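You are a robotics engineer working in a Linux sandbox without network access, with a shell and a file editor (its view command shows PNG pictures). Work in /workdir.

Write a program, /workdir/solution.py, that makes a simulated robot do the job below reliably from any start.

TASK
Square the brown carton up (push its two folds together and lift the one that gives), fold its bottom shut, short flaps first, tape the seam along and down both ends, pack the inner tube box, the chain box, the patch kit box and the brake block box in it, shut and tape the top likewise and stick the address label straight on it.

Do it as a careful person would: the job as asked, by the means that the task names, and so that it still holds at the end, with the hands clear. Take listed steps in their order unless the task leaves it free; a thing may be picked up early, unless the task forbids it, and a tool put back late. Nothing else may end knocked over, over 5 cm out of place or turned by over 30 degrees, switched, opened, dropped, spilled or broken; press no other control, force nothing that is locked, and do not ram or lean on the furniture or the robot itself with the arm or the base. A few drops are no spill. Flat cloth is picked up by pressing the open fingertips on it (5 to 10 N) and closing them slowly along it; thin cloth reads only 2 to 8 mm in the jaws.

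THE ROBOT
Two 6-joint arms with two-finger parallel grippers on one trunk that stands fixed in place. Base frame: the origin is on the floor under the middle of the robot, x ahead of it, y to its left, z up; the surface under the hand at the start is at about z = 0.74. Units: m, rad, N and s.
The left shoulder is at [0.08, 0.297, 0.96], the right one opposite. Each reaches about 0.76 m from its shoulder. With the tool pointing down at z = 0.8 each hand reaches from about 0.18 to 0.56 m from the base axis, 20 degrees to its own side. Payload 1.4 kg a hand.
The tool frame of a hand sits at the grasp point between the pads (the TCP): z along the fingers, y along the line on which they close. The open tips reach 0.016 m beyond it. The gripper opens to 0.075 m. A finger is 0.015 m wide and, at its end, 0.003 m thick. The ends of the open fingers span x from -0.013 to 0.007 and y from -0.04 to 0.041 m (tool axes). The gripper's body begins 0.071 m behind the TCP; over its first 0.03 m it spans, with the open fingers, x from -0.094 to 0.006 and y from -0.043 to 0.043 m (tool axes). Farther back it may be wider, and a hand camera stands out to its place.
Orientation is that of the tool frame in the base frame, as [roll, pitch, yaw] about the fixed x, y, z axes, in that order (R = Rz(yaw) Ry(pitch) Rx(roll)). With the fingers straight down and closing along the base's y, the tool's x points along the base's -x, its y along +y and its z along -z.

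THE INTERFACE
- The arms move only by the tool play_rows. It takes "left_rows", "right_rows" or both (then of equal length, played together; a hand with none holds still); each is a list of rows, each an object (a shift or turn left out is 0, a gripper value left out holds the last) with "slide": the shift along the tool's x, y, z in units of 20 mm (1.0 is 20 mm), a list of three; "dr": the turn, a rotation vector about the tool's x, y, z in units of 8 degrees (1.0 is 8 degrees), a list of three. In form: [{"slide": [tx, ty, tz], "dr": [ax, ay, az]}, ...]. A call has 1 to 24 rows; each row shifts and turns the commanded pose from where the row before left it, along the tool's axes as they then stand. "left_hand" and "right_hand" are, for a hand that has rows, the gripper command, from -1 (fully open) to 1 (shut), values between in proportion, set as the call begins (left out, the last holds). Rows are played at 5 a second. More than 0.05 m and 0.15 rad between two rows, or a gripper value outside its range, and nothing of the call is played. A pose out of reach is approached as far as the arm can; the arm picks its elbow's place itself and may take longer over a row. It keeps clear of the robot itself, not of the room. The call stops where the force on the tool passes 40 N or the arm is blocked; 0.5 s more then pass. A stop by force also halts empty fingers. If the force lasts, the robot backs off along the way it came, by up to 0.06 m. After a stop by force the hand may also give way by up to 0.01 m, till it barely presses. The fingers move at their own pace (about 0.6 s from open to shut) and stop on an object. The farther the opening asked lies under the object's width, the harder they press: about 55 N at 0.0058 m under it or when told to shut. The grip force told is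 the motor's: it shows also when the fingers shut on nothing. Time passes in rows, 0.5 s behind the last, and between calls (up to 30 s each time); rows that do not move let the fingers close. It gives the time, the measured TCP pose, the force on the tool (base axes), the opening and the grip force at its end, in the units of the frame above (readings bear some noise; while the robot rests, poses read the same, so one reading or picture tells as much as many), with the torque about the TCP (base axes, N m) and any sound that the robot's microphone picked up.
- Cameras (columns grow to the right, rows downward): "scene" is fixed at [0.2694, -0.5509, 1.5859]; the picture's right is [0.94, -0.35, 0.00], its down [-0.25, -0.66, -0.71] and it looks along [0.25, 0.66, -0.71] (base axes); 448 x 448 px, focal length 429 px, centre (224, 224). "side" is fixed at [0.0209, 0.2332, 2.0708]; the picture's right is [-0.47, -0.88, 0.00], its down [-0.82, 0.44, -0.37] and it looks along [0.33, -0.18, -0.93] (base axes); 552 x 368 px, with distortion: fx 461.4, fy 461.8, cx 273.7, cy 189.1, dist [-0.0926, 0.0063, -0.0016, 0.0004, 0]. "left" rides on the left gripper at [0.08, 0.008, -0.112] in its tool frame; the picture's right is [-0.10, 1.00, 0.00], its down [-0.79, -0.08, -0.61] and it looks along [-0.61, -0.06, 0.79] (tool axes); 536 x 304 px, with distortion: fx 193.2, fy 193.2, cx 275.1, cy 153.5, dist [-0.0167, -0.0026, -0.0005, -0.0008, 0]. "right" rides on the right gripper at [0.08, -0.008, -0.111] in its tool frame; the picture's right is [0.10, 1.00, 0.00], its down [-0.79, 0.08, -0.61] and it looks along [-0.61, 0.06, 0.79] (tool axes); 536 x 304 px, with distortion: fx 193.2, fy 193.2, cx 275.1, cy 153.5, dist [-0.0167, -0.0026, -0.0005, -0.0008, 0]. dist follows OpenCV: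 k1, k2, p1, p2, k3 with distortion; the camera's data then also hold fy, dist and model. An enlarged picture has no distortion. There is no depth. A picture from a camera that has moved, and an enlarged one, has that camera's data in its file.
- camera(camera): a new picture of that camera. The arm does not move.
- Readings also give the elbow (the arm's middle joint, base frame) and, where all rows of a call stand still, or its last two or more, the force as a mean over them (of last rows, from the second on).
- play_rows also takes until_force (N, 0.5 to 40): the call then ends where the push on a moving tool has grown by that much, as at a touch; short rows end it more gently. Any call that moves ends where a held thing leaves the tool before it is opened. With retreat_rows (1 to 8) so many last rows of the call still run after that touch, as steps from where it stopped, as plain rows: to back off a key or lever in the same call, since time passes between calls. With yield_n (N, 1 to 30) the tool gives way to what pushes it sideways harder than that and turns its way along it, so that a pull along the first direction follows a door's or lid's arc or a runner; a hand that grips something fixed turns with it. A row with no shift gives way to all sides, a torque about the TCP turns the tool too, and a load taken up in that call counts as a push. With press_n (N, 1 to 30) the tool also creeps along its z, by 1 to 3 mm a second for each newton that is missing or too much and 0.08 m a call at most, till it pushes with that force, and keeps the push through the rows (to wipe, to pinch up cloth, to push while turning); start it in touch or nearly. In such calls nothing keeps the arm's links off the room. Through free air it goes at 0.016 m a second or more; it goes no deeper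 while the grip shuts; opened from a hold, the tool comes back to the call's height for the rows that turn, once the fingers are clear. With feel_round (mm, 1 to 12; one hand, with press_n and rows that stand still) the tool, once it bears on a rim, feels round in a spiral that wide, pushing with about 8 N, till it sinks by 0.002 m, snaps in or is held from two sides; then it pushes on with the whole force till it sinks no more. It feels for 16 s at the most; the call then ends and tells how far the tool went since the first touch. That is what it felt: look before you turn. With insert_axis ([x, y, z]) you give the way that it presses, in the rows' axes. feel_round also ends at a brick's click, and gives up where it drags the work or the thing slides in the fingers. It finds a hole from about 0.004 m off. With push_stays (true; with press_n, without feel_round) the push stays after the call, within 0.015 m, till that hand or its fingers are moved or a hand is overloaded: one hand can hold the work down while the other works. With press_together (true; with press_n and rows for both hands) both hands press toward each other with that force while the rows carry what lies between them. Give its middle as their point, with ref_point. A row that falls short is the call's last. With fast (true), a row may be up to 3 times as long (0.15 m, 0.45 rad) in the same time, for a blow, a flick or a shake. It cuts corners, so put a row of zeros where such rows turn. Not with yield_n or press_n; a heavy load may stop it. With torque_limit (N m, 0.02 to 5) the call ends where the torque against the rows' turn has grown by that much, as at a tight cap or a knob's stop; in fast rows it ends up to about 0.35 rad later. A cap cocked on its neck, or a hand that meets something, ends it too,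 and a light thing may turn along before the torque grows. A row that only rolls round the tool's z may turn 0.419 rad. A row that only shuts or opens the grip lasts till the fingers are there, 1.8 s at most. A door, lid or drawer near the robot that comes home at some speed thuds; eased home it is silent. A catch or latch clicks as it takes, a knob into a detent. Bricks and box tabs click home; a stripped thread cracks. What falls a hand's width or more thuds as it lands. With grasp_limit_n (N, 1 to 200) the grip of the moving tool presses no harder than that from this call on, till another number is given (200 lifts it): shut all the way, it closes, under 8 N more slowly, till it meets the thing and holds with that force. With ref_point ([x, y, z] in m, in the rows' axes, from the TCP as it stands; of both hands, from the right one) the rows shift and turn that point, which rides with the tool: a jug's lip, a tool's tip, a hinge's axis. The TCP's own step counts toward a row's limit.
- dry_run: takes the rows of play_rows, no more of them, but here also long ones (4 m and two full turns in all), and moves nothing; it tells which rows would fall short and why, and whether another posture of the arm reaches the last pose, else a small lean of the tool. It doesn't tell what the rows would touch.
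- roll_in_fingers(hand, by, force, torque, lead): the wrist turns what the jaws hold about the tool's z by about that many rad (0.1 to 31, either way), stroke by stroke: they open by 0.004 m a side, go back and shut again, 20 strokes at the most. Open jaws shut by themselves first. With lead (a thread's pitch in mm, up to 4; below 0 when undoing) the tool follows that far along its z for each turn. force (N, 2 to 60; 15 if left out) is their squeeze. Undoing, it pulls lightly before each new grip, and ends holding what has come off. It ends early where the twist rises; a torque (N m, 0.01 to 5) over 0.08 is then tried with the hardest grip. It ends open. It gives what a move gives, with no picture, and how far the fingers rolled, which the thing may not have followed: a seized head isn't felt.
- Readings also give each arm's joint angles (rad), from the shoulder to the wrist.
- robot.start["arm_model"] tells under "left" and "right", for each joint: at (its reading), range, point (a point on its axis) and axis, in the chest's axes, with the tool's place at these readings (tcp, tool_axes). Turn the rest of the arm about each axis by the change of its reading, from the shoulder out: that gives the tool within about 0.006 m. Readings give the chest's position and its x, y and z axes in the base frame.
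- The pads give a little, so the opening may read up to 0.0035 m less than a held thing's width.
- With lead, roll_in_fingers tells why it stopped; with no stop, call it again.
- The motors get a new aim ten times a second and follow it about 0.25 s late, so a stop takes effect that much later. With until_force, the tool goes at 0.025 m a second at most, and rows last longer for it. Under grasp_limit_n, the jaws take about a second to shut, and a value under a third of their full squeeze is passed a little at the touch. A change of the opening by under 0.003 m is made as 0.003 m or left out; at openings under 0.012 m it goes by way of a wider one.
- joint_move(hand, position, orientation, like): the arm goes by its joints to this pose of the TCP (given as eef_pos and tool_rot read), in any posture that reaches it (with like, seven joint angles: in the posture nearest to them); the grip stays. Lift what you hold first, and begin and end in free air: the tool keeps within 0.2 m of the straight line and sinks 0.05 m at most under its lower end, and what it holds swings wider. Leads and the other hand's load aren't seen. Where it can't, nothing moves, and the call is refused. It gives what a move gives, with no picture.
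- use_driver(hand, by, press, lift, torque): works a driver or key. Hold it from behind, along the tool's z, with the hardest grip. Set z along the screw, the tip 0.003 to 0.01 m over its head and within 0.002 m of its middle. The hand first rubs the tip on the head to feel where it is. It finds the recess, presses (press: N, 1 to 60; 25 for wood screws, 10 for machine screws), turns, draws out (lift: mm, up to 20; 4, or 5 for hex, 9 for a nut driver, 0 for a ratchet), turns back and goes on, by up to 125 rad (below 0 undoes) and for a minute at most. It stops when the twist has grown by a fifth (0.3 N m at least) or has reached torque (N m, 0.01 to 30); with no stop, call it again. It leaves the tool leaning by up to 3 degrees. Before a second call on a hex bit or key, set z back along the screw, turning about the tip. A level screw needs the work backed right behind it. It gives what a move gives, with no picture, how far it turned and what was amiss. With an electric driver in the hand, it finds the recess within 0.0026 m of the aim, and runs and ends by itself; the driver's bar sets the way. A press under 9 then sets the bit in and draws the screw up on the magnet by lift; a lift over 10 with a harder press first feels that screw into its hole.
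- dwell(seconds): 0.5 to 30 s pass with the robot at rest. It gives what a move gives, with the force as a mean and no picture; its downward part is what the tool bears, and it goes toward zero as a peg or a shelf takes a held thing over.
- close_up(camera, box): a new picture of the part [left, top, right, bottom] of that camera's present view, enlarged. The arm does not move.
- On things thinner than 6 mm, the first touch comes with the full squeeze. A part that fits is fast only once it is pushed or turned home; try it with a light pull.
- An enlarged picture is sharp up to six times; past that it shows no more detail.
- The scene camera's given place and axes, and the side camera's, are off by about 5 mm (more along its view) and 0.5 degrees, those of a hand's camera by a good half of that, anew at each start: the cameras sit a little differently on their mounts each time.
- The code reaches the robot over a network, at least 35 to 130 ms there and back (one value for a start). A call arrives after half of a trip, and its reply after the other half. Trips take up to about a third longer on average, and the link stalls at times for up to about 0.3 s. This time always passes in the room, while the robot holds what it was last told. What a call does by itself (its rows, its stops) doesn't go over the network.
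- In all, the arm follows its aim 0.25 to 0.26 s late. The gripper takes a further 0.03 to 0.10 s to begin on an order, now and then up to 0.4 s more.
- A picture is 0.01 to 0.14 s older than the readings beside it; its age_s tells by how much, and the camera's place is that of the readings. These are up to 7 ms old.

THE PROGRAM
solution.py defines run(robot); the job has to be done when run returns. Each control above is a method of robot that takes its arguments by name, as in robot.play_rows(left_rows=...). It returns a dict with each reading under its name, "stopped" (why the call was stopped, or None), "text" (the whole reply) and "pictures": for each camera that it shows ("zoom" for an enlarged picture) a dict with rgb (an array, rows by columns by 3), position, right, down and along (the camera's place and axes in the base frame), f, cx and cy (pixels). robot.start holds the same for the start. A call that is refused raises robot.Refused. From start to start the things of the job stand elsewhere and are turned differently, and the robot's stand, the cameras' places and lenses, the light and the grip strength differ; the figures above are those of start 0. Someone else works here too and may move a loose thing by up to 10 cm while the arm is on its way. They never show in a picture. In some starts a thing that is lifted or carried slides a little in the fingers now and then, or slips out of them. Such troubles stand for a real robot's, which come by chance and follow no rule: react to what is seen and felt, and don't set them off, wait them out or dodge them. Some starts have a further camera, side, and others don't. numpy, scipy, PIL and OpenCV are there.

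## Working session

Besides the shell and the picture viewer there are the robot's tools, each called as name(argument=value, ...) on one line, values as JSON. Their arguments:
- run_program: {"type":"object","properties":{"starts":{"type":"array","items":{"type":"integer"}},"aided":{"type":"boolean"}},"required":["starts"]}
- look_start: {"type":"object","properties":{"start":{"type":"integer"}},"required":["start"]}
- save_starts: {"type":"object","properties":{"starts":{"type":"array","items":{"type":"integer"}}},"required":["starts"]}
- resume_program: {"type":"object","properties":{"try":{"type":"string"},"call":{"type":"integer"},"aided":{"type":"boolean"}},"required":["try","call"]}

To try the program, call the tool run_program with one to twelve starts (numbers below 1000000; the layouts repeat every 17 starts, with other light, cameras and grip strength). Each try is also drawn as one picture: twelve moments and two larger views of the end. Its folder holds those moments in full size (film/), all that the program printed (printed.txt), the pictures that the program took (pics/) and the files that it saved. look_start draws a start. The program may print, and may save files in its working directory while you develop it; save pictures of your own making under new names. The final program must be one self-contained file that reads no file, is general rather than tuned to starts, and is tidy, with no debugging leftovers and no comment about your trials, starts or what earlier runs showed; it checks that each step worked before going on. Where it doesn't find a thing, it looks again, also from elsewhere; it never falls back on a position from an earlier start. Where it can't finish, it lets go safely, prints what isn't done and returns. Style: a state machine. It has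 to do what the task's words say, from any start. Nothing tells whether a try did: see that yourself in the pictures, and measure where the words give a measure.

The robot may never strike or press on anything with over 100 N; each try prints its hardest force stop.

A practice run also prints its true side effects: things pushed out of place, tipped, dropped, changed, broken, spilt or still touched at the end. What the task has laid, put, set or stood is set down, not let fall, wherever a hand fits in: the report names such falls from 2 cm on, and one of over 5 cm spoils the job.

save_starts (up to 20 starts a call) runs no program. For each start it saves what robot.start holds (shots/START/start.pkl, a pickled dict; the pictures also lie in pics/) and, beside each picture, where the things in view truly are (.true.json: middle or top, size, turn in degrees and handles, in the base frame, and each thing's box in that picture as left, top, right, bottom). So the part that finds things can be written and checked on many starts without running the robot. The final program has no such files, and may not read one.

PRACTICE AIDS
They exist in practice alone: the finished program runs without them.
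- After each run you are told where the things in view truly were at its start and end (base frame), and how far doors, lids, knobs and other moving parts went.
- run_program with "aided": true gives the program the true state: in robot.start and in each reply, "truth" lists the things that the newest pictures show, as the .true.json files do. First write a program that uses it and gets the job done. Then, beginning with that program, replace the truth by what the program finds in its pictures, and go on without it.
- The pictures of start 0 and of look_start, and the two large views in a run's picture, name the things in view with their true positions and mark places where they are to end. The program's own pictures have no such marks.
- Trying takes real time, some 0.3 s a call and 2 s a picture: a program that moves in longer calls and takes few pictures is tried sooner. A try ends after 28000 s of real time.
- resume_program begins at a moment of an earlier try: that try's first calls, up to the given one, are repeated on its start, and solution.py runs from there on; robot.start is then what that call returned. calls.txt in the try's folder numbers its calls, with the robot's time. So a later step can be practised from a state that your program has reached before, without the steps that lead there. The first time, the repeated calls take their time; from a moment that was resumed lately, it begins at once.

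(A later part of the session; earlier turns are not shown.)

```bash
cd /workdir; sed -n 1,380p src/60_steps.py
```

```text
# ---------------------------------------------------------------- the job

Held = namedtuple('Held', 'name hold home')
FOLD_RISES = (0, 0.0015, -0.001, 0.0025, -0.002)    # heights at which the right fold is tried, from its middle
WORK_SPOT = vec(0.395, -0.08)   # where both hands get best at the standing carton
TRIES = 9       # how often a state may come round without the job getting on


def grip_for(name):
    """How hard a thing is gripped, in N."""
    return 15 if name in SLOTS else 200


class Job:
    """The state machine. Each state is a method that does one step, checks it, and gives the next state."""

    def __init__(self, robot):
        self.hands = Hands(robot)
        self.left, self.right = self.hands.arms
        self.world = World()
        self.eyes = Eyes(self.hands, self.world)
        self.held = {}              # by arm
        self.gun_home = None        # where the gun lay before it was taken
        self.intended = []          # the pose that the carton is being carried to
        self.rises = cycle(FOLD_RISES)
        self.seam = None            # the aim with which the left hand holds the long flaps down
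        self.passes = Counter()     # how often each end has been gone over with the gun
        self.first = None           # the long flap that is to be folded first
        self.taped = set()
        self.unpacked = list(SLOTS)
        self.label_spot = None      # where on the lid the label was laid
        self.labelled = False

    def run(self):
        state, visits = self.survey, Counter()
        while state:
            key = state, len(self.taped), len(self.unpacked)
            visits[key] += 1
            state = self.attempt(state if visits[key] <= TRIES else self.finish)

    def attempt(self, state):
        try:
            return state()
        except Trouble as trouble:
            print(f'{state.__name__}: {trouble}')
            with_seam_held = state in (self.tape, self.retrieve_gun) and self.seam
            return self.retrieve_gun if with_seam_held and isinstance(trouble, Slip) else self.take_stock

    def survey(self):
        self.eyes.survey()
        return self.lay_gun_ready

    def take_stock(self):
        """After trouble: let go, look at everything anew, and tell from that which step is due."""
        world, eyes = self.world, self.eyes
        if not eyes.surveyed:
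            return self.survey
        self.seam = None
        self.let_go(self.hands.arms, keep='label')
        pictures = eyes.look_round(world.carton.centre, world.everything(), 2)
        eyes.seek('carton', [world.carton, *self.intended, sprung_back(world.carton)], pictures)
        self.intended = []
        for name in [name for name in ('gun', *SLOTS) if name in world.things]:
            if world.carton.holds(eyes.seek(name, [world.things[name]], pictures, TUMBLED)) and name in SLOTS:
                self.note_packed(name)
        if TOP not in self.taped and not self.gun_is_ready():
            return self.lay_gun_ready
        return self.step_due()

    def step_due(self):
        carton, end = self.world.carton, self.end_in_work()
        if not carton.upper_end():
            return self.stand_up if carton.corner > 68 else self.square_up if carton.corner > 12 else self.open_up
        if carton.upper_end() != end:
            return self.lay_on_side
        if self.held:
            within_reach = laying_plan(self.world, self.hands.arms, carton, self.held[self.left].hold)[1] < UNFIT
            return self.lay_label if within_reach else self.draw_carton
        if end not in self.taped and carton.is_shut():
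            return self.check_tape
        loose = not self.taped and max(carton.flaps.values()) < 35
        if loose and abs(carton.corner - 90) > 10 or not self.workable(carton):
            return self.true_up if loose else self.stand_up
        if end == TOP and self.unpacked:
            return self.pack
        if end not in self.taped:
            return self.fold_long_flaps if min(carton.flaps[side, end] for side in SHORT_SIDES) > 78 else self.fold_short_flaps
        return self.return_gun if self.gun_home else self.press_label if self.label_spot else self.take_label

    def finish(self):
        try:
            self.let_go(self.hands.arms)
        except Trouble as trouble:
            print(f'letting go: {trouble}')
        undone = [f'shutting and taping the {name}' for end, name in ((BOTTOM, 'bottom'), (TOP, 'top')) if end not in self.taped]
        undone += [f'packing the {name}' for name in self.unpacked]
        undone += ['putting the tape gun back'] * bool(self.gun_home) + ['sticking the label on'] * (not self.labelled)
        print('Not done: ' + ', '.join(undone) if undone else 'Done.')

    # ---- what the states share

    def end_in_work(self):
        return TOP if BOTTOM in self.taped else BOTTOM

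    def workable(self, carton):
        boxes = self.unpacked if carton.upper_end() == TOP else []
        return can_work(self.world, self.hands.arms, carton, boxes, TOP in self.taped)

    def approach(self, name, plan, opening):
        """Bring hands to the first of their planned aims; give the rest, fitted to a last look at the thing."""
        thing = self.world.things[name]
        for _ in range(4):
            paths = plan(thing)
            for arm, path in paths.items():
                self.hands.travel(arm, path[0], self.world.everything(), opening)
            self.hands.settle(*paths)
            before, thing = thing, self.eyes.find(name)
            if apart(before, thing) < 0.012:
                return [[carried(aim, before, thing) for aim in path] for path in paths.values()]
        raise Trouble(f'the {name} does not stay where it was seen')

    def stand_back(self, *arms):
        """Take hands up and out of the way; one that the other bars goes after it."""
        for arm in arms[:-1]:
            with suppress(Trouble):
                self.hands.travel(arm, arm.raised(), self.world.everything())
        for arm in arms[::-1]:
            self.hands.travel(arm, arm.raised(), self.world.everything())

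    def note_held(self, arm, name, hold, home):
        self.held[arm] = Held(name, hold, home)
        arm.load(hold, *load_of(name, home))

    def note_gripped(self, arm, name, at):
        thing = self.world.things.pop(name)
        self.note_held(arm, name, carried(arm.measured(at), thing, ORIGIN), thing)

    def check_hold(self, arm):
        """The hold that a hand now has on its thing, which may have slid in the fingers."""
        name, hold, home = self.held[arm]
        arm.unload()
        self.note_held(arm, name, self.eyes.find_held(arm, name, hold, home), home)
        return self.held[arm].hold

    def release(self, arm, way, play):
        """Take the held thing along a way, open the jaws by some play, and come back the same way."""
        hands = self.hands
        hands.move({arm: way[:-1]}, step=0.015)
        hands.settle(arm)
        arm.unload()
        hands.move({arm: shifted(way[-1], ZERO, -UP)}, step=0.005)
        hands.grip(arm, min(OPEN, hands.width(arm) + play))
        del self.held[arm]
        hands.move({arm: way[-2::-1]}, step=0.015)

    def put_down(self, arm, goal, height=0.07):
        """Lay the held thing on the table, coming down from this height."""
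        name, hold, _ = self.held[arm]
        self.hands.travel(arm, shifted(placed(hold, goal), height * UP), self.world.everything())
        aim = placed(self.check_hold(arm), goal)
        self.release(arm, [shifted(aim, above * UP) for above in (height, 0.012, 0)], 0.024)
        self.hands.move({arm: shifted(aim, 0.08 * UP)})
        self.world.things[name] = goal
        return self.eyes.find(name)

    def let_go(self, arms, keep=None):
        """Draw hands off whatever they touch, lay down what they hold, and raise them."""
        hands, world = self.hands, self.world
        for arm, (name, hold, home) in list(self.held.items()):
            if name != 'label' and hands.grip(arm, 0, grip_for(name)) < 0.012:
                fallen = pose_held(arm, hold, home)
                world.things[name] = home._replace(centre=vec(*fallen.centre[:2], home.centre[2]),
                                                   axes=turn(UP, bearing(fallen.axes[:, 0])))
                arm.unload()
                del self.held[arm]
        for arm in arms:
            if arm not in self.held and arm.opening < hands.width(arm) - 0.001:
                hands.grip(arm, min(OPEN, hands.width(arm) + 0.018))
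        for arm in arms:
            with suppress(Trouble):
                hands.draw_back(arm, world.carton.centre if world.things else WORKSPACE, world.everything())
        self.stand_back(*[arm for arm in arms if arm not in self.held])
        for arm, (name, hold, home) in list(self.held.items()):
            if name != 'label':
                self.put_down(arm, free_place(world, arm, name, hold, home))
            elif name != keep:
                hands.travel(arm, label_aim(home, hold, *LABEL_DOWN[0]), world.everything())
                self.release(arm, [label_aim(home, hold, *place) for place in LABEL_DOWN], 0.008)
            self.stand_back(arm)

    # ---- the gun

    def take_gun(self, holds, costs):
        """Grip the gun by the best of some holds, given what each costs in the work that follows."""
        def plan(gun):
            aim = placed(best_of(zip(holds, costs + gun_costs(self.world, self.right, gun, holds)), 'take the gun'), gun)
            return {self.right: [shifted(aim, 0.07 * UP), aim]}

        way, = self.approach('gun', plan, GUN_JAWS)
        self.hands.move({self.right: way}, step=0.015)
        self.hands.settle(self.right)
        if not 0.017 < self.hands.grip(self.right, 0) < 0.027:
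            raise Trouble('the jaws missed the handle of the gun')
        self.gun_home = self.gun_home or self.world.things['gun']
        self.note_gripped(self.right, 'gun', ZERO)

    def move_gun(self, goal):
        """Lift the gun a little and lay it down nearby; tell how far from its goal it comes to lie."""
        self.take_gun(GUN_HOLDS, np.arange(len(GUN_HOLDS)) / 4 + gun_costs(self.world, self.right, goal, GUN_HOLDS))
        self.hands.move({self.right: shifted(self.right.aim, 0.03 * UP)}, step=0.012)
        return apart(self.put_down(self.right, goal, 0.03), goal)

    def gun_is_ready(self):
        gun = self.world.things['gun']
        return (self.gun_home and (gun.centre + gun.axes @ ROLL)[1] < -0.42
                and np.median(gun_costs(self.world, self.right, gun, TAPING_HOLDS)) < 10)

    def lay_gun_ready(self):
        if self.move_gun(gun_aside(self.world, self.right, self.world.things['gun'])) > 0.04:
            raise Trouble('the gun does not lie where it was laid')
        return self.step_due()

    def retrieve_gun(self):
        """Get the gun ready to be gripped anew, while the left hand goes on holding the seam."""
        self.hands.move({self.left: self.seam}, step=0.008)
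        self.let_go([self.right])
        gun = self.world.things['gun']
        gun = self.eyes.seek('gun', [gun], self.eyes.look_round(gun.centre, self.world.everything(), 2), TUMBLED)
        if not self.gun_is_ready():
            self.move_gun(gun_aside(self.world, self.right, gun))
        return self.tape

    def return_gun(self):
        if self.move_gun(self.gun_home) > 0.03:
            raise Trouble('the gun is not back in its place')
        self.gun_home = None
        return self.take_label

    # ---- squaring up

    def slide_flat(self):
        """Press the carton flat and slide it, if need be, to where both hands get at its folds; tell if it fell short."""
        world, arms, carton = self.world, self.hands.arms, self.world.carton
        options = []
        for ahead, left, part in zip(*grid(np.arange(-0.12, 0.13, 0.03), np.arange(-0.18, 0.1, 0.03), (0, 0.5, 1))):
            pose = carton.changed(carton.centre + vec(ahead, left, 0),
                                  turn(UP, part * (90 - bearing(carton.along()))) @ carton.axes)
            way = apart(pose, carton)
            options.append((pose, 400 * (pose.centre[0] - WORK_SPOT[0]) ** 2 + 10 * way + 2 * (way > 0.003)))
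        goal = best_of([search(options, lambda pose: (pose, fold_spot(world, arms, pose, 0.02)[1]), 0, None)], 'reach the folds')
        if apart(goal, carton) <= 0.003:
            return False

        def plan(lying):
            flat, rise = opened(lying, 2), WIDTH * np.sin(lying.corner * DEG)
            return {arm: best_of([drag_plan(arm, flat.centre + 0.13 * arm.side * flat.along() + 0.005 * UP, flat, opened(goal, 2),
                                            world.clutter(), 5, rise * (0.75 - arm.side / 4))], 'slide the carton') for arm in arms}

        self.hands.move(dict(zip(arms, self.approach('carton', plan, 0))), step=0.012)
        return apart(self.eyes.find('carton', goal), goal) > 0.005

    def squeeze_folds(self):
        """Feel for the two folds, push them together and lift the right one; tell whether the carton opened."""
        hands, world, left, right = self.hands, self.world, self.left, self.right
        spot, backs, heights = None, dict.fromkeys(hands.arms, 0.012), dict.fromkeys(hands.arms, 0)

        def plan(flat):
            nonlocal spot
            spot = best_of([fold_spot(world, hands.arms, flat)], 'reach the folds')
            return {arm: [fold_aim(arm, flat, spot, 2, 0, backs[arm], 0.03)] for arm in hands.arms}

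        def on_fold(arm, corner, squeeze, back=0.0, above=0.0):
            aim = fold_aim(arm, carton, spot, corner, squeeze, backs[arm] + back, heights[arm] + above)
            return aim._replace(force=aim.force - 3 * UP * (arm is left and not above))

        def on_folds(*moments):
            return {arm: [on_fold(arm, *moment) for moment in moments] for arm in hands.arms}

        self.approach('carton', plan, 0)
        carton = world.carton
        heights = hands.feel_table({arm: on_fold(arm, 0, 0) for arm in hands.arms})
        heights[right] += next(self.rises)
        hands.move({left: on_fold(left, 2, 0), right: on_fold(right, 2, 0, -0.008, 0.001)}, step=0.005)
        hands.settle(right, within=0.001)
        backs[right] -= 0.008 + hands.feel_ahead(right, carton.along(), 0.04)
        hands.move({right: on_fold(right, 2, 0, 0.002)})
        hands.settle(right, within=0.0007, tries=4)
        hands.move(on_folds((2, 0, -0.001), (2, 3), (2, 19)), step=0.006)
        hands.move(on_folds((14, 19)), step=0.004)
        pushed = carton.changed(carton.centre + backs[left] * carton.along())
        if self.eyes.find('carton', opened(pushed, 14), tilted(opened(pushed, 2), 5), opened(pushed, 2)).corner < 7:
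            hands.move(on_folds((2, 19), (2, 0, 0.01, 0.012), (2, 0, 0.012, 0.03)), step=0.008)
            self.eyes.find('carton', opened(pushed, 2))
            return False
        hands.move(on_folds(*[(angle, max(3, 190 / angle)) for angle in np.linspace(14, 90, 9)]), step=0.008)
        hands.move(on_folds(*[(angle, 1) for angle in range(80, 20, -10)], (27, 0, 0.03, 0.004)), step=0.012)
        return self.eyes.find('carton', opened(pushed, 27)).corner > 12

    def open_up(self):
        """Open the flat carton at its folds, which have to be met to a millimetre or two."""
        for _ in range(3):
            if not self.slide_flat():
                break
        if not any(self.squeeze_folds() for _ in range(2)):
            raise Trouble('neither fold gives')
        return self.square_up

    def square_up(self):
        """Take the opened carton well past square, for it springs back by some fifty degrees."""
        hands, world, left, right = self.hands, self.world, self.left, self.right

        def plan(carton):
            spot = best_of([fold_spot(world, hands.arms, carton)], 'reach the folds')
            raising = [(angle, 0, 0, 0.003) for angle in np.linspace(carton.corner, 85, 7)] + [(95, 4), (106, 5)]
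            return {left: [fold_aim(left, carton, spot, 108, *moment) for moment in
                           [(0, 0.02, 0.03), (0, 0.002, 0.004)] + [(2, 0, 0.004)] * 7 + [(0, 0, 0.004), (0, 0.09, 0.07), (0, 0.15, 0.17)]],
                    right: [astride_aim(right, carton, spot, *moment) for moment in
                            [(carton.corner, 0, 0.02, 0.03)] + raising + [(116, 5), (126, 5), (137, 5), (126, 2), (114, 2), (102, 1),
                                                                          (90, 0, 0.003, 0.002), (84, 0, 0.02, 0.03)]]}

        if fold_spot(world, hands.arms, world.carton)[1] >= UNFIT:
            self.slide_flat()
            return self.step_due()
        stopping, pushing = self.approach('carton', plan, 0)
        hands.grip(right, ASTRIDE)
        self.intended = [opened(world.carton, 84)]
        hands.move({left: stopping[:10], right: pushing[:10]}, step=0.008)
        hands.move({left: stopping[10:]}, step=0.015)
        hands.move({right: pushing[10:13]}, step=0.008)
        hands.move({right: pushing[13:]}, step=0.006)
        if self.eyes.find('carton', *self.intended, opened(world.carton, 50)).corner < 68:
            raise Trouble('the carton does not stay square')
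        return self.stand_up

    # ---- turning the carton

    def carry(self, goal, tip=0):
        """Squeeze the carton between the fingertips, tip it about its long axis, and set it down at a goal."""
        hands, world = self.hands, self.world

        def plan(carton):
            return {arm: best_of([squeeze_plan(world, arm, tipping(carton, goal, tip))], 'turn the carton')
                    for arm in hands.arms}

        paths = dict(zip(hands.arms, self.approach('carton', plan, 0)))
        self.intended = [tipping(world.carton, goal, tip)[-1].resting()]
        hands.move({arm: path[:3] for arm, path in paths.items()}, step=0.005)
        hands.move({arm: path[3:-3] for arm, path in paths.items()}, step=0.01)
        hands.move({arm: path[-3:] for arm, path in paths.items()}, step=0.006)
        return self.eyes.find('carton', *self.intended, world.carton.toward(goal, 1))

    def places(self, carton):
        """Poses on the table that have room for this carton, each with a cost for lying far from the best."""
        course = 86 + carton.course() - carton.squared().course()
        poses = [carton.at(vec(x, y), course + more) for x, y, more in
                 zip(*grid(np.arange(0.32, 0.5, 0.02), np.arange(-0.14, -0.03, 0.02), (-4, 0, 4)))]
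        return [(pose, 40 * norm(pose.centre[:2] - WORK_SPOT) + 0.15 * abs(pose.course() - course))
                for pose in poses if self.world.has_room_for(pose, 0.02)]

    def carrying_cost(self, carton, goal, tip):
        return sum(squeeze_plan(self.world, arm, tipping(carton, goal, tip))[1] for arm in self.hands.arms)

    def tip_due(self, carton):
        """By how much the carton has to be tipped to stand with the end up that is to be shut next."""
        return 0 if carton.upper_end() else 90 * np.sign(np.cross(self.end_in_work() * carton.axes[:, 2], UP) @ carton.along())

    def lay_on_side(self):
        """Tip the standing carton onto a wall, where it can then be stood on its other end."""
        carton = self.world.carton

        def rate(option):
            pose, tip = option
            return option, self.carrying_cost(carton, pose, tip) + self.carrying_cost(pose, pose.tipped(tip), tip)

        options = [((pose, tip), cost) for tip in (90, -90) for pose, cost in self.places(carton.tipped(tip))]
        if self.carry(*best_of([search(options, rate, 6)], 'turn the carton')).upper_end():
            raise Trouble('the carton did not lie down')
        return self.stand_up

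    def stand_up(self):
```

```bash
cd /workdir; sed -n 380,720p src/60_steps.py
```

```text
    def stand_up(self):
        """Stand the carton with the right end up, at a place where the next work can be done on it."""
        carton, tip = self.world.carton, self.tip_due(self.world.carton)

        def rate(pose):
            return pose, 0 if self.carrying_cost(carton, pose, tip) < UNFIT and self.workable(pose) else UNFIT

        goal = best_of([search(self.places(carton.tipped(tip)), rate, 0)], 'work on the carton')
        if self.carry(goal, tip).upper_end() != self.end_in_work():
            raise Trouble('the carton does not stand as it should')
        return self.step_due()

    def true_up(self):
        """Take the standing tube by its short flaps, and draw it square and to a place where it can be shut."""
        hands, world = self.hands, self.world
        square = world.carton.squared()

        def rate(pose):
            return pose, 0 if truing_plan(world, hands.arms, world.carton, pose)[1] < UNFIT and self.workable(pose) else UNFIT

        goal = best_of([search(self.places(square), rate, 0)], 'work on the carton')
        paths = dict(zip(hands.arms, self.approach('carton', lambda carton: best_of(
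            [truing_plan(world, hands.arms, carton, goal)], 'square the carton'), 0.034)))
        hands.move({arm: path[:2] for arm, path in paths.items()}, step=0.012)
        if min(hands.grip(arm, 0) for arm in paths) < 0.0012:
            raise Trouble('the jaws missed a flap')
        self.intended = [goal]
        hands.move({arm: path[2:-1] for arm, path in paths.items()}, step=0.008)
        hands.move({}, grip=dict.fromkeys(paths, 0.025), rest=3)
        hands.move({arm: path[-1] for arm, path in paths.items()})
        self.eyes.find('carton', goal)
        return self.step_due()

    # ---- shutting an end

    def fold_short_flaps(self):
        """Fold both short flaps in at once, then let the left jaws hold both down."""
        hands, world, left, right = self.hands, self.world, self.left, self.right
        side, end = world.carton.left_side(), world.carton.upper_end()

        def plan(carton):
            if not self.workable(carton):
                raise Trouble('the carton cannot be shut where it stands')
            self.first = min(LONG_SIDES, key=lambda first: shutting_cost(world, left, right, carton, first))
            spanning = swept(left, span_plan(world, left, carton.squared(), self.first)[0][-1:], OPEN)
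            return {left: best_of([short_flap_plan(world, left, carton, side, 0.062)], 'fold a flap'),
                    right: best_of([short_flap_plan(world, right, carton, 2 - side, 0.052, spanning)], 'fold a flap')}

        left_way, right_way = self.approach('carton', plan, 0)
        hands.move({left: left_way, right: right_way}, step=0.008)
        hands.move({left: left_way[-3:3:-1]})
        carton = self.eyes.find('carton', world.carton.squared().bent([side], 60).bent([2 - side], 102))
        span = best_of([span_plan(world, left, carton, self.first)], 'hold the short flaps')
        hands.travel(left, span[0], world.everything(), OPEN)
        hands.settle(left)
        hands.move({left: span}, step=0.008)
        hands.move({right: shifted(right.aim, 0.03 * UP - 0.07 * right.aim.axes[:, 2])})
        carton = self.eyes.find('carton', carton.bent(SHORT_SIDES, 95))
        if min(carton.flaps[k, end] for k in SHORT_SIDES) < 80:
            raise Trouble('a short flap sprang up')
        return self.fold_long_flaps

    def pinch(self, arm, plan):
        """Take a long flap between the jaws; give the aims that bend it and draw off it."""
        others = self.hands.spheres_of_other(arm)
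        way, = self.approach('carton', lambda carton: {arm: best_of([plan(carton, others)], 'bend a flap')}, 0.034)
        self.hands.move({arm: way[:2]}, step=0.012)
        if self.hands.grip(arm, 0) < 0.0012:
            raise Trouble('the jaws missed a flap')
        return way[2:]

    def fold_long_flaps(self):
        """Bend the long flaps in; the right jaws bend the first over the held short ones, and keep hold of it."""
        hands, world, left, right = self.hands, self.world, self.left, self.right
        first, second, end = self.first, 4 - self.first, world.carton.upper_end()
        way = self.pinch(right, lambda carton, others: bend_plan(
            world, right, carton, first, [*np.linspace(carton.flaps[first, end], 55, 5), FIRST_BEND], others, 0))
        hands.move({right: way[:-2]}, step=0.008)
        if left.aim.force.any():
            hands.move({left: shifted(left.aim, 0.1 * UP + 0.01 * world.carton.wall(second).axes[:, 0])})
        hands.move({right: way[-1]}, step=0.008)
        self.eyes.find('carton', world.carton.bent([first], FIRST_BEND).bent(SHORT_SIDES, 88))
        way = self.pinch(left, lambda carton, others: second_bend_plan(world, left, carton, second, others))
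        hands.move({left: way[:-1]}, step=0.008)
        hands.grip(left, 0.025)
        hands.move({left: way[-1]})
        self.eyes.find('carton', world.carton.bent([second], 30))
        return self.hold_seam

    def hold_seam(self):
        """Press both long flaps down with the left jaws, which take the first one over from the right."""
        hands, world, left, right = self.hands, self.world, self.left, self.right
        carton = world.carton
        taping = swept(with_gun(right, TAPING_HOLDS[3]), [roller_aim(TAPING_HOLDS[3], carton.lid(), *TAPE_OVER[-1])])
        way, openings = best_of([seam_plan(world, left, carton, hands.spheres_of_other(left), taping)], 'hold the seam')
        hands.travel(left, way[0], world.everything(), openings[0])
        hands.settle(left)
        for i, (aim, opening) in enumerate(zip(way[1:], openings[1:])):
            if i == 4 and not carton.is_shut():
                hands.grip(right, 0.022)
                edge = LENGTH / 2 + (right.aim.point - carton.centre) @ carton.along()
                hands.move({right: shifted(right.aim, -(edge + 0.055) * carton.along())}, step=0.01)
            hands.move({left: aim}, step=0.008, grip={left: opening})
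        if not self.eyes.find('carton', carton.bent(SHORT_SIDES, 90).bent(LONG_SIDES, 88)).is_shut():
            raise Trouble('the long flaps did not go down')
        self.seam = left.aim
        return self.tape

    def rolling(self, *places):
        """The aims that put the gun's roller at places on the carton."""
        return [roller_aim(self.held[self.right].hold, self.world.carton.lid(), *place) for place in places]

    def roll(self, places, shift=ZERO):
        """Take the roller through places, shifted in the lid's frame; give where in that frame it has come to."""
        lid, right = self.world.carton.lid(), self.right
        self.hands.move({right: [shifted(aim, lid.axes @ shift, aim.force) for aim in self.rolling(*places)]}, step=0.007)
        return (right.measured(right.aim.at).point - lid.centre) @ lid.axes

    def taping_slope(self):
        return best_of([taping_plan(self.world, *self.hands.arms, self.world.carton.lid(), [self.held[self.right].hold])],
                       'tape the seam')[1]

    def tape(self):
        """Take the gun, and roll the tape up the right end wall and along half of the seam."""
        hands, world, left, right = self.hands, self.world, self.left, self.right
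        costs = vec(*[taping_plan(world, left, right, world.carton.lid(), [hold])[1] for hold in TAPING_HOLDS])
        self.take_gun(TAPING_HOLDS, costs + 0.1 * np.minimum(maximum_filter1d(costs, 3), UNFIT))    # the hold may come out askew
        gripped = self.held[right].hold
        hands.move({right: shifted(right.aim, 0.08 * UP)}, step=0.015)
        self.approach('carton', lambda carton: {right: self.rolling(TAPE_BEFORE)}, None)
        if norm(rotation_vector(gripped.axes.T @ self.check_hold(right).axes)) > 6 * DEG:
            raise Slip('the gun has turned in the fingers')
        self.taping_slope()
        hands.move({right: self.rolling(TAPE_BEFORE)})
        hands.settle(right)
        wall = self.roll(TAPE_UP)[0]
        if abs(wall + WALL_RUN) > 0.015:
            raise Trouble('the roller did not meet the end wall')
        if not any(self.roll([place])[0] > wall + 0.016 for place in TAPE_CLIMB) or self.roll(TAPE_OVER)[0] < -0.04:
            raise Trouble('the roller did not get over the edge')
        return self.tape_far_end

    def tape_far_end(self):
        """Roll on along the seam and down the left end wall, where the left hand braces the carton, and tear the tape off."""
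        hands, world, left, right = self.hands, self.world, self.left, self.right
        carton, slope, self.seam = world.carton, self.taping_slope(), None
        hands.move({left: [shifted(left.aim, ZERO), shifted(left.aim, 0.03 * UP + 0.05 * carton.along())]}, step=0.012)
        self.stand_back(left)
        seen = self.eyes.find('carton')
        if apart(seen, carton) > 0.02 or not seen.is_shut():
            raise Trouble('the carton did not stay shut and in its place')
        felt = np.clip(self.roll(tape_along(slope))[2] - ROLLER_RADIUS + 0.003, -0.008, 0.008) * UP
        (over, brace), = self.approach('carton', lambda carton: {left: best_of([brace_plan(
            world, left, carton.lid(), swept(right, self.rolling(*tape_round(slope), *tape_down(slope))))], 'brace the carton')}, 0)
        hands.move({left: [shifted(brace, ZERO), brace]}, step=0.006)
        self.roll(tape_round(slope)[:-1], felt)
        if not any(self.roll(tape_round(slope)[-1:], felt + more * AHEAD)[2] < felt[2] + 0.002 for more in (0, 0.006, 0.012, 0.018)):
            raise Trouble('the roller did not get over the edge')
        if self.roll(tape_down(slope), felt)[2] > felt[2] - 0.03:
            raise Trouble('the roller did not get down the end wall')
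        self.passes[carton.upper_end()] += 1
        hands.move({left: [shifted(brace, ZERO), over]}, step=0.01)
        self.stand_back(left)
        hands.move({right: self.rolling(*TAPE_OFF)}, step=0.015)
        self.put_down(right, self.held[right].home)
        return self.check_tape

    def check_tape(self):
        """See that the flaps stay down by themselves, and that the tape runs down both end walls; else go over it again."""
        world, eyes = self.world, self.eyes
        self.stand_back(*self.hands.arms)
        carton = eyes.find('carton')
        if not (carton.is_shut() and eyes.tape_shows()):
            carton = eyes.seek('carton', [carton, sprung_back(carton)], eyes.look_round(carton.centre, world.everything(), 2))
            if not carton.is_shut():
                raise Trouble('the tape does not hold the flaps')
            if self.passes[carton.upper_end()] < 3:
                return self.hold_seam if self.workable(carton) else self.stand_up
        self.taped.add(carton.upper_end())
        world.things['carton'] = carton.bent(range(4), 90).changed(corner=90)
        return self.return_gun if TOP in self.taped else self.lay_on_side

    # ---- packing

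    def note_packed(self, name):
        del self.world.things[name]
        self.unpacked.remove(name)

    def take_box(self, name):
        """Grip a box and lift it; give the arm, and the place on the table that the box goes to, if any."""
        hands, world, half = self.hands, self.world, self.world.things[name].half
        arm = place = None

        def plan(box):
            nonlocal arm, place
            arm, hold, place = best_of([pack_plan(world, hands.arms, name)], f'pack the {name}')
            self.stand_back(hands.other(arm))
            return {arm: [shifted(placed(hold, box), 0.05 * UP), placed(hold, box)]}

        way, = self.approach(name, plan, jaws_for(world.things[name]))
        hands.move({arm: way}, step=0.012)
        hands.settle(arm)
        if abs(hands.grip(arm, 0, grip_for(name)) - 2 * half[1]) > 0.006:
            raise Trouble(f'the jaws missed the {name}')
        self.note_gripped(arm, name, TIP)
        hands.move({arm: shifted(arm.aim, 0.05 * UP)}, step=0.015)
        return arm, place

    def fetch_box(self):
        """Draw the next box out from where the jaws cannot get at it."""
        name, goal = self.unpacked[0], None

        def plan(box):
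            nonlocal goal
            way, goal = best_of([fetch_plan(self.world, self.left, name)], f'fetch the {name}')
            return {self.left: way}

        self.stand_back(self.right)
        way, = self.approach(name, plan, 0)
        self.hands.move({self.left: way}, step=0.008)
        if apart(self.world.things[name], self.eyes.find(name, goal)) < 0.015:
            raise Trouble(f'the {name} did not come along')
        return self.pack

    def pack(self):
        """Lay the next box in the carton, or else where the hand that packs it can get at it."""
        world, name = self.world, self.unpacked[0]
        if pack_plan(world, self.hands.arms, name)[1] >= UNFIT:
            return self.fetch_box
        arm, place = self.take_box(name)
        if place:
            self.put_down(arm, place)
            return self.pack

        def slot():
            way_round = turn(UP, 180 * (self.held[arm].hold.axes[0, 0] * arm.side < 0))
            return moved(SLOTS[name]._replace(axes=way_round), ORIGIN, world.carton.floor())

        def plan(carton):
            hold = self.held[arm].hold
            way = way_in(arm, placed(hold, slot()), carton.floor())
            return {arm: best_of([(way, slot_costs(world, arm, carton, name, stack([hold]), 0.006)[0])], f'pack the {name}')}

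        self.approach('carton', plan, None)
        self.check_hold(arm)
        goal = slot()
        self.release(arm, plan(world.carton)[arm], 0.011)
        world.things[name] = goal
        if not self.eyes.find('carton').holds(self.eyes.find(name)):
            raise Trouble(f'the {name} is not in the carton')
        self.note_packed(name)
        self.stand_back(arm)
        return self.pack if self.unpacked else self.fold_short_flaps

    # ---- the label

    def take_label(self):
        """Pinch the end of the label that stands out of the feeder, and draw the label off."""
        hands, world, left, hold = self.hands, self.world, self.left, None

        def plan(label):
            nonlocal hold
            hold, way = best_of([peeling_plan(world, hands.arms, world.carton)], 'take the label')
            return {left: way}

        self.stand_back(self.right)
        if not self.workable(self.eyes.find('carton')):
            return self.stand_up
        way, = self.approach('label', plan, 0.025)
        hands.move({left: way[:2]}, step=0.008)
        hands.settle(left)
        hands.grip(left, 0)
        self.note_held(left, 'label', hold, world.things.pop('label'))
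        hands.move({left: way[2]}, step=0.006)
        home = self.held[left].home
        if self.eyes.sight('label', [home], self.eyes.glance(home.centre, 0.12), ZERO).trusted():
            world.things['label'] = self.held.pop(left).home
            left.unload()
            raise Trouble('the label stayed in the feeder')
        return self.lay_label

    def draw_carton(self):
        """With the label in the left hand, draw the carton by its lid to where the label can be laid."""
        hands, world, hold = self.hands, self.world, self.held[self.left].hold
        poses = [world.carton.at(vec(x, y), world.carton.course()) for x, y in
                 zip(*grid(np.arange(0.28, 0.52, 0.03), np.arange(-0.24, 0.1, 0.04)))]
        goal = best_of([(pose, laying_plan(world, hands.arms, pose, hold)[1] + UNFIT * (not world.has_room_for(pose)))
                        for pose in poses], 'lay the label')
        way, = self.approach('carton', lambda carton: {self.right: best_of(
            [drag_plan(self.right, carton.lid().centre, carton, goal, world.clutter(), 10)], 'draw the carton')}, 0)
        hands.move({self.right: way}, step=0.008)
        self.eyes.find('carton', goal)
        self.stand_back(self.right)
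        return self.lay_label

    def lay_label(self):
        """Lay the label on the lid, hanging end first, and let go of it while the other hand holds that end down."""
        hands, world, left, right = self.hands, self.world, self.left, self.right
        way, = self.approach('carton', lambda carton: {left: best_of(
            [laying_plan(world, hands.arms, carton, self.held[left].hold)], 'lay the label')}, None)
        hands.move({left: way[:1]})
        hands.settle(left)
        hands.move({left: way[1:5]}, step=0.005)
        left.unload()
        dab = best_of([dab_plan(world, right, label_place(world.carton), 0.035, hands.spheres_of_other(right))], 'press the label')
        hands.travel(right, dab[0], world.everything(), 0)
        hands.settle(right)
        hands.move({right: dab[1:3]}, step=0.006)
        hands.move({left: way[5]}, grip={left: 0.008}, rest=2)
        del self.held[left]
        self.label_spot = moved(label_place(world.carton), world.carton.lid(), ORIGIN)
        hands.move({left: way[6]}, step=0.006)
        hands.move({left: way[7]})
        hands.move({right: dab[3:]}, step=0.01)
        return self.press_label

    def press_label(self):
        """Press the label on from end to end, and see that it lies straight."""
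        hands, world, right = self.hands, self.world, self.right

        def label():
            return moved(self.label_spot, ORIGIN, world.carton.lid())

        self.stand_back(self.left)
        for along in (0.038, 0, -0.038):
            way, = self.approach('carton', lambda carton: {right: best_of([dab_plan(world, right, label(), along)], 'press the label')}, 0)
            hands.move({right: way}, step=0.008)
        seen = self.eyes.find('label', label())
        del world.things['label']
        self.labelled = abs(wrap(bearing(seen.axes[:, 0]) - world.carton.course(), 180)) < 8
        return self.finish


def run(robot):
    Job(robot).run()
```

```bash
cd /workdir; cat src/50_vision.py
```

```text
# ---------------------------------------------------------------- pictures

# Colours as (warmth, greenness, lightness); the first two count from the card's, the last from the table's.
PALETTE = {'card': (0, 0, 0.1), 'wood': (-0.23, -0.02, 0), 'plaster': (-0.35, -0.04, 0.25),
           'white': (-0.42, -0.05, 0.7), 'dark': (-0.42, -0.05, -0.6), 'blue': (-1.05, -0.09, -0.1),
           'green': (-0.45, 0.33, 0), 'yellow': (0.5, 0.32, 0), 'red': (0.4, -0.37, 0),
           'tape': (0.42, 0.06, 0), 'orange': (0.72, -0.03, 0.1)}

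Look = namedtuple('Look', 'parts evidence creased printed', defaults=(False, False))
Look.__doc__ = "How a thing shows: its blocks at a pose, and how much each colour speaks for it."
Edges = namedtuple('Edges', 'index pixels across')


def evidence(**weights):
    return vec(*[weights.get(name, -1) for name in PALETTE])


def colours_of(rgb):
    red, green, blue = np.moveaxis(np.log(cv2.GaussianBlur(np.float32(rgb), (0, 0), 0.7) + 8), -1, 0)
    return np.stack([red - blue, green - (red + blue) / 2, (red + green + blue) / 3], -1)


def tint_of(colours):
    """The colour of card to a camera, from where the peaks of card, wood and grey things lie."""
    warmth = max(np.arange(0.3, 0.68, 0.01), key=lambda card: sum(
        np.sum(np.abs(colours[:, 0] - card - PALETTE[name][0]) < 0.03) ** 0.5 for name in ('card', 'wood', 'dark')))
    return np.median(colours[np.abs(colours[:, 0] - warmth) < 0.05], 0) * vec(1, 1, 0)


def depths(origin, rays, blocks):
    """How far along each ray the first of the blocks lies."""
    nearest, rays = np.full(len(rays), np.inf), np.float32(rays.T)
    for block in blocks:
        slope = 1 / (np.float32(block.axes.T) @ rays + 1e-12)
        middle, half = np.float32((block.centre - origin) @ block.axes)[:, None], np.float32(block.half)[:, None]
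        enter, leave = (middle * slope - half * np.abs(slope)).max(0), (middle * slope + half * np.abs(slope)).min(0)
        nearest = np.where((enter > 0) & (enter < leave), np.minimum(enter, nearest), nearest)
    return nearest


@lru_cache(maxsize=None)
def edge_pattern(half):
    """Points on the longer edges of a block, each followed by the direction of its edge."""
    rows, spacing = [], np.clip(max(half) / 8, 0.006, 0.03)
    for axis in np.flatnonzero(np.array(half) > 0.004):
        count = int(np.ceil(2 * half[axis] / spacing))
        points = np.stack(grid((2 * np.arange(count) + 1) / count - 1, (-1, 1), (-1, 1)), -1)
        rows += [[*point, *LEVEL[axis]] for point in np.roll(points, axis, 1) * half]
    return np.array(rows)


def edges_of(blocks):
    patterns = [(block, edge_pattern(tuple(block.half))) for block in blocks]
    return (np.vstack([block.centre + pattern[:, :3] @ block.axes.T for block, pattern in patterns]),
            np.vstack([pattern[:, 3:] @ block.axes.T for block, pattern in patterns]))


def pose_in(data):
    return Block(vec(*data['position']), axes_from(vec(*data['along']), vec(*data['right'])), ZERO)


class Camera:
    """The scene camera, or the one on an arm's hand."""

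    def __init__(self, name, data, arm=None):
        self.name, self.arm = name, arm
        self.mount = arm and moved(pose_in(data), Block(*arm.chain(arm.read)[:2], ZERO), ORIGIN)
        self.error = np.zeros(6)    # shift and turn on its mount
        self.tint = None


class Picture:
    """A picture, where it was taken from, and what of it the arms hide."""

    STRIDE = 4

    def __init__(self, camera, data, hands):
        self.camera, arm = camera, camera.arm
        self.focal, self.middle = vec(data['f'], data.get('fy', data['f'])), vec(data['cx'], data['cy']) - 0.5
        lens = np.r_[np.c_[np.diag(self.focal), self.middle], [UP]]
        self.colours = colours_of(cv2.undistort(data['rgb'], lens, np.array(data.get('dist', np.zeros(5)))))
        self.size = vec(*self.colours.shape[1::-1])
        self.given = pose_in(data)
        self.reading = arm and arm.joints(*moved(ORIGIN, camera.mount, self.given)[:2])
        self.place()
        self.lattice = np.stack(grid(*(np.arange(0, size, self.STRIDE) for size in self.size)), -1)
        self.arms = self.arm_depths(hands)
        self.shares = self.image = self.outline = self.cover = None

    def place(self):
        """Work out the camera's true pose from the present calibration."""
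        camera, pose = self.camera, self.given
        if camera.arm:
            pose = moved(camera.mount, ORIGIN, Block(*camera.arm.aim_of(camera.arm.true_joints(self.reading))[:3]))
        self.pose = moved(Block(camera.error[:3], rotation(camera.error[3:]), ZERO), ORIGIN, pose)

    def project(self, points):
        local = (points - self.pose.centre) @ self.pose.axes
        return self.middle + self.focal * local[..., :2] / np.maximum(local[..., 2:], 1e-3), local[..., 2]

    def rays(self, pixels):
        return ((pixels - self.middle) / self.focal) @ self.pose.axes[:, :2].T + self.pose.axes[:, 2]

    def depths(self, pixels, blocks):
        return depths(self.pose.centre, self.rays(pixels), blocks)

    def arm_depths(self, hands):
        rays, nearest = self.rays(self.lattice), np.full(len(self.lattice), 9.0)
        length = norm(rays)
        for arm in hands.arms:
            centres, radii = arm.spheres(arm.true_joints(arm.read), hands.width(arm))
            for centre, radius in zip(centres - self.pose.centre, radii + 0.005):
                along = rays @ centre / length
                inside = radius ** 2 - centre @ centre + along ** 2
                enter = (along - np.sqrt(np.abs(inside))) / length
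                nearest = np.where((inside > 0) & (enter > 0.02), np.minimum(enter, nearest), nearest)
        return nearest

    def attend(self, look, others):
        """Get ready to look for a thing that these other blocks may hide."""
        if self.shares is None:
            colours = self.colours - np.float32(self.camera.tint)
            colours[..., 2] -= np.median(np.r_[colours[np.abs(colours[..., 0] + 0.17) < 0.13][::7, 2], 4.6])
            colours = np.moveaxis(colours, -1, 0)
            gaps = np.stack([sum((weight * (part - value)) ** 2 for part, value, weight in zip(colours, colour, (1, 1.5, 0.2)))
                             for colour in PALETTE.values()])
            self.shares = (gaps + 1e-4) ** -2
            self.shares /= self.shares.sum(0)
        self.image = np.tensordot(np.float32(look.evidence), self.shares, 1)
        self.outline = self.image + 0.6 * look.printed * self.shares[list(PALETTE).index('white')]
        self.cover = np.minimum(self.arms, self.depths(self.lattice, others))

    def shows(self, pixels, depth):
        cell = np.clip(np.rint(pixels / self.STRIDE), 0, (self.size - 1) // self.STRIDE).astype(int)
        cover = self.cover.reshape(int(np.ceil(self.size[0] / self.STRIDE)), -1)[cell[..., 0], cell[..., 1]]
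        return (depth > 0.02) & (depth < cover) & np.all((pixels > 1) & (pixels < self.size - 2), -1)

    @staticmethod
    def sample(image, pixels):
        return cv2.remap(image, np.float32(pixels), None, cv2.INTER_LINEAR, borderMode=cv2.BORDER_REPLICATE)

    def evidence_at(self, points):
        pixels, depth = self.project(points)
        return self.sample(self.image, pixels) * self.shows(pixels, depth)

    def agreement(self, blocks, point):
        """The areas within the blocks' outline that speak for and against them, as if they lay at this point."""
        votes = self.image[::self.STRIDE, ::self.STRIDE].T.ravel()[self.depths(self.lattice, blocks) < self.cover]
        depth = max(self.project(point)[1], 0.6 * norm(point - self.pose.centre))
        return vec(votes[votes > 0].sum(), -votes[votes < 0].sum()) * (self.STRIDE * depth / self.focal[0]) ** 2

    def match(self, blocks, reach, creased):
        """Find the blocks' edges in the picture, within a reach (in metres) of where they should be."""
        points, ways = edges_of(blocks)
        pixels, depth = self.project(points)
        index = np.flatnonzero(self.shows(pixels, depth) & (depth < self.depths(pixels, blocks) + 0.002))
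        pixels, depth = pixels[index], depth[index]
        along = unit(self.project(points[index] + 1e-3 * ways[index])[0] - pixels + 1e-9)
        across = along[:, ::-1] * vec(1, -1)
        if not len(index):
            return Edges(index, pixels, across)
        before, behind = (np.isfinite(self.depths(pixels + side * across, blocks)) for side in (-1, 1))
        outward, radius = before * 1.0 - behind, np.maximum(reach * self.focal[0] / depth, 3.5)
        places = np.linspace(-1.4, 1.4, 43)
        lines = pixels[:, None] + (radius[:, None] * places)[..., None] * across[:, None]
        offsets = places[:, None] - places[6:-6]
        kernel = -offsets * np.exp(-(offsets / 0.22) ** 2)
        kernel /= np.abs(kernel).sum(0) / 2

        def steps(image):
            return np.mean([self.sample(image, lines + side * along[:, None]) for side in (-1.5, 0, 1.5)], 0) @ kernel

        light = np.tanh(np.abs(steps(self.colours[..., 2])) / 0.25)
        strength = np.maximum(outward[:, None] * steps(self.outline), 0) * (0.6 + light)
        strength += light * (outward == 0)[:, None] * (creased and reach < 0.013)
        best = np.argmax(strength * (1 - 0.4 * places[6:-6] ** 2), 1)
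        near = strength ** 4 * (np.abs(np.arange(31) - best[:, None]) <= 2) + 1e-12
        found = (strength[np.arange(len(best)), best] > 0.3) & (best > 0) & (best < 30)
        pixels = pixels + (radius * (near @ places[6:-6]) / near.sum(1))[:, None] * across
        return Edges(index[found], pixels[found], (across * depth[:, None] / self.focal[0])[found])


def fit(model, spread, pictures, reaches, creased):
    """The parameters at which the edges of a model's blocks lie on those in the pictures.

    The spread tells how far each parameter is likely to be from zero.
    """
    x, moves = np.zeros(np.count_nonzero(spread)), np.diag(spread)[spread > 0]

    def misses(x):
        points = edges_of(model(x @ moves))[0]
        return np.concatenate([dot(picture.project(points[edges.index])[0] - edges.pixels, edges.across)
                               for picture, edges in zip(pictures, found)])

    for reach in reaches:
        blocks = model(x @ moves)
        found = [picture.match(blocks, reach, creased) for picture in pictures]
        miss, step = misses(x), 0 * x
        slopes = np.array([(misses(x + 0.01 * way) - miss) / 0.01 for way in np.eye(len(x))])
        for scale in reach * vec(1, 0.5, 0.25, 0.25, 0.25):
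            weight = 0.25 / (scale ** 2 + (miss + step @ slopes) ** 2)
            step = np.linalg.solve(slopes * weight @ slopes.T + np.eye(len(x)), -slopes * weight @ miss - x)
        x = x + step
    return x @ moves
```

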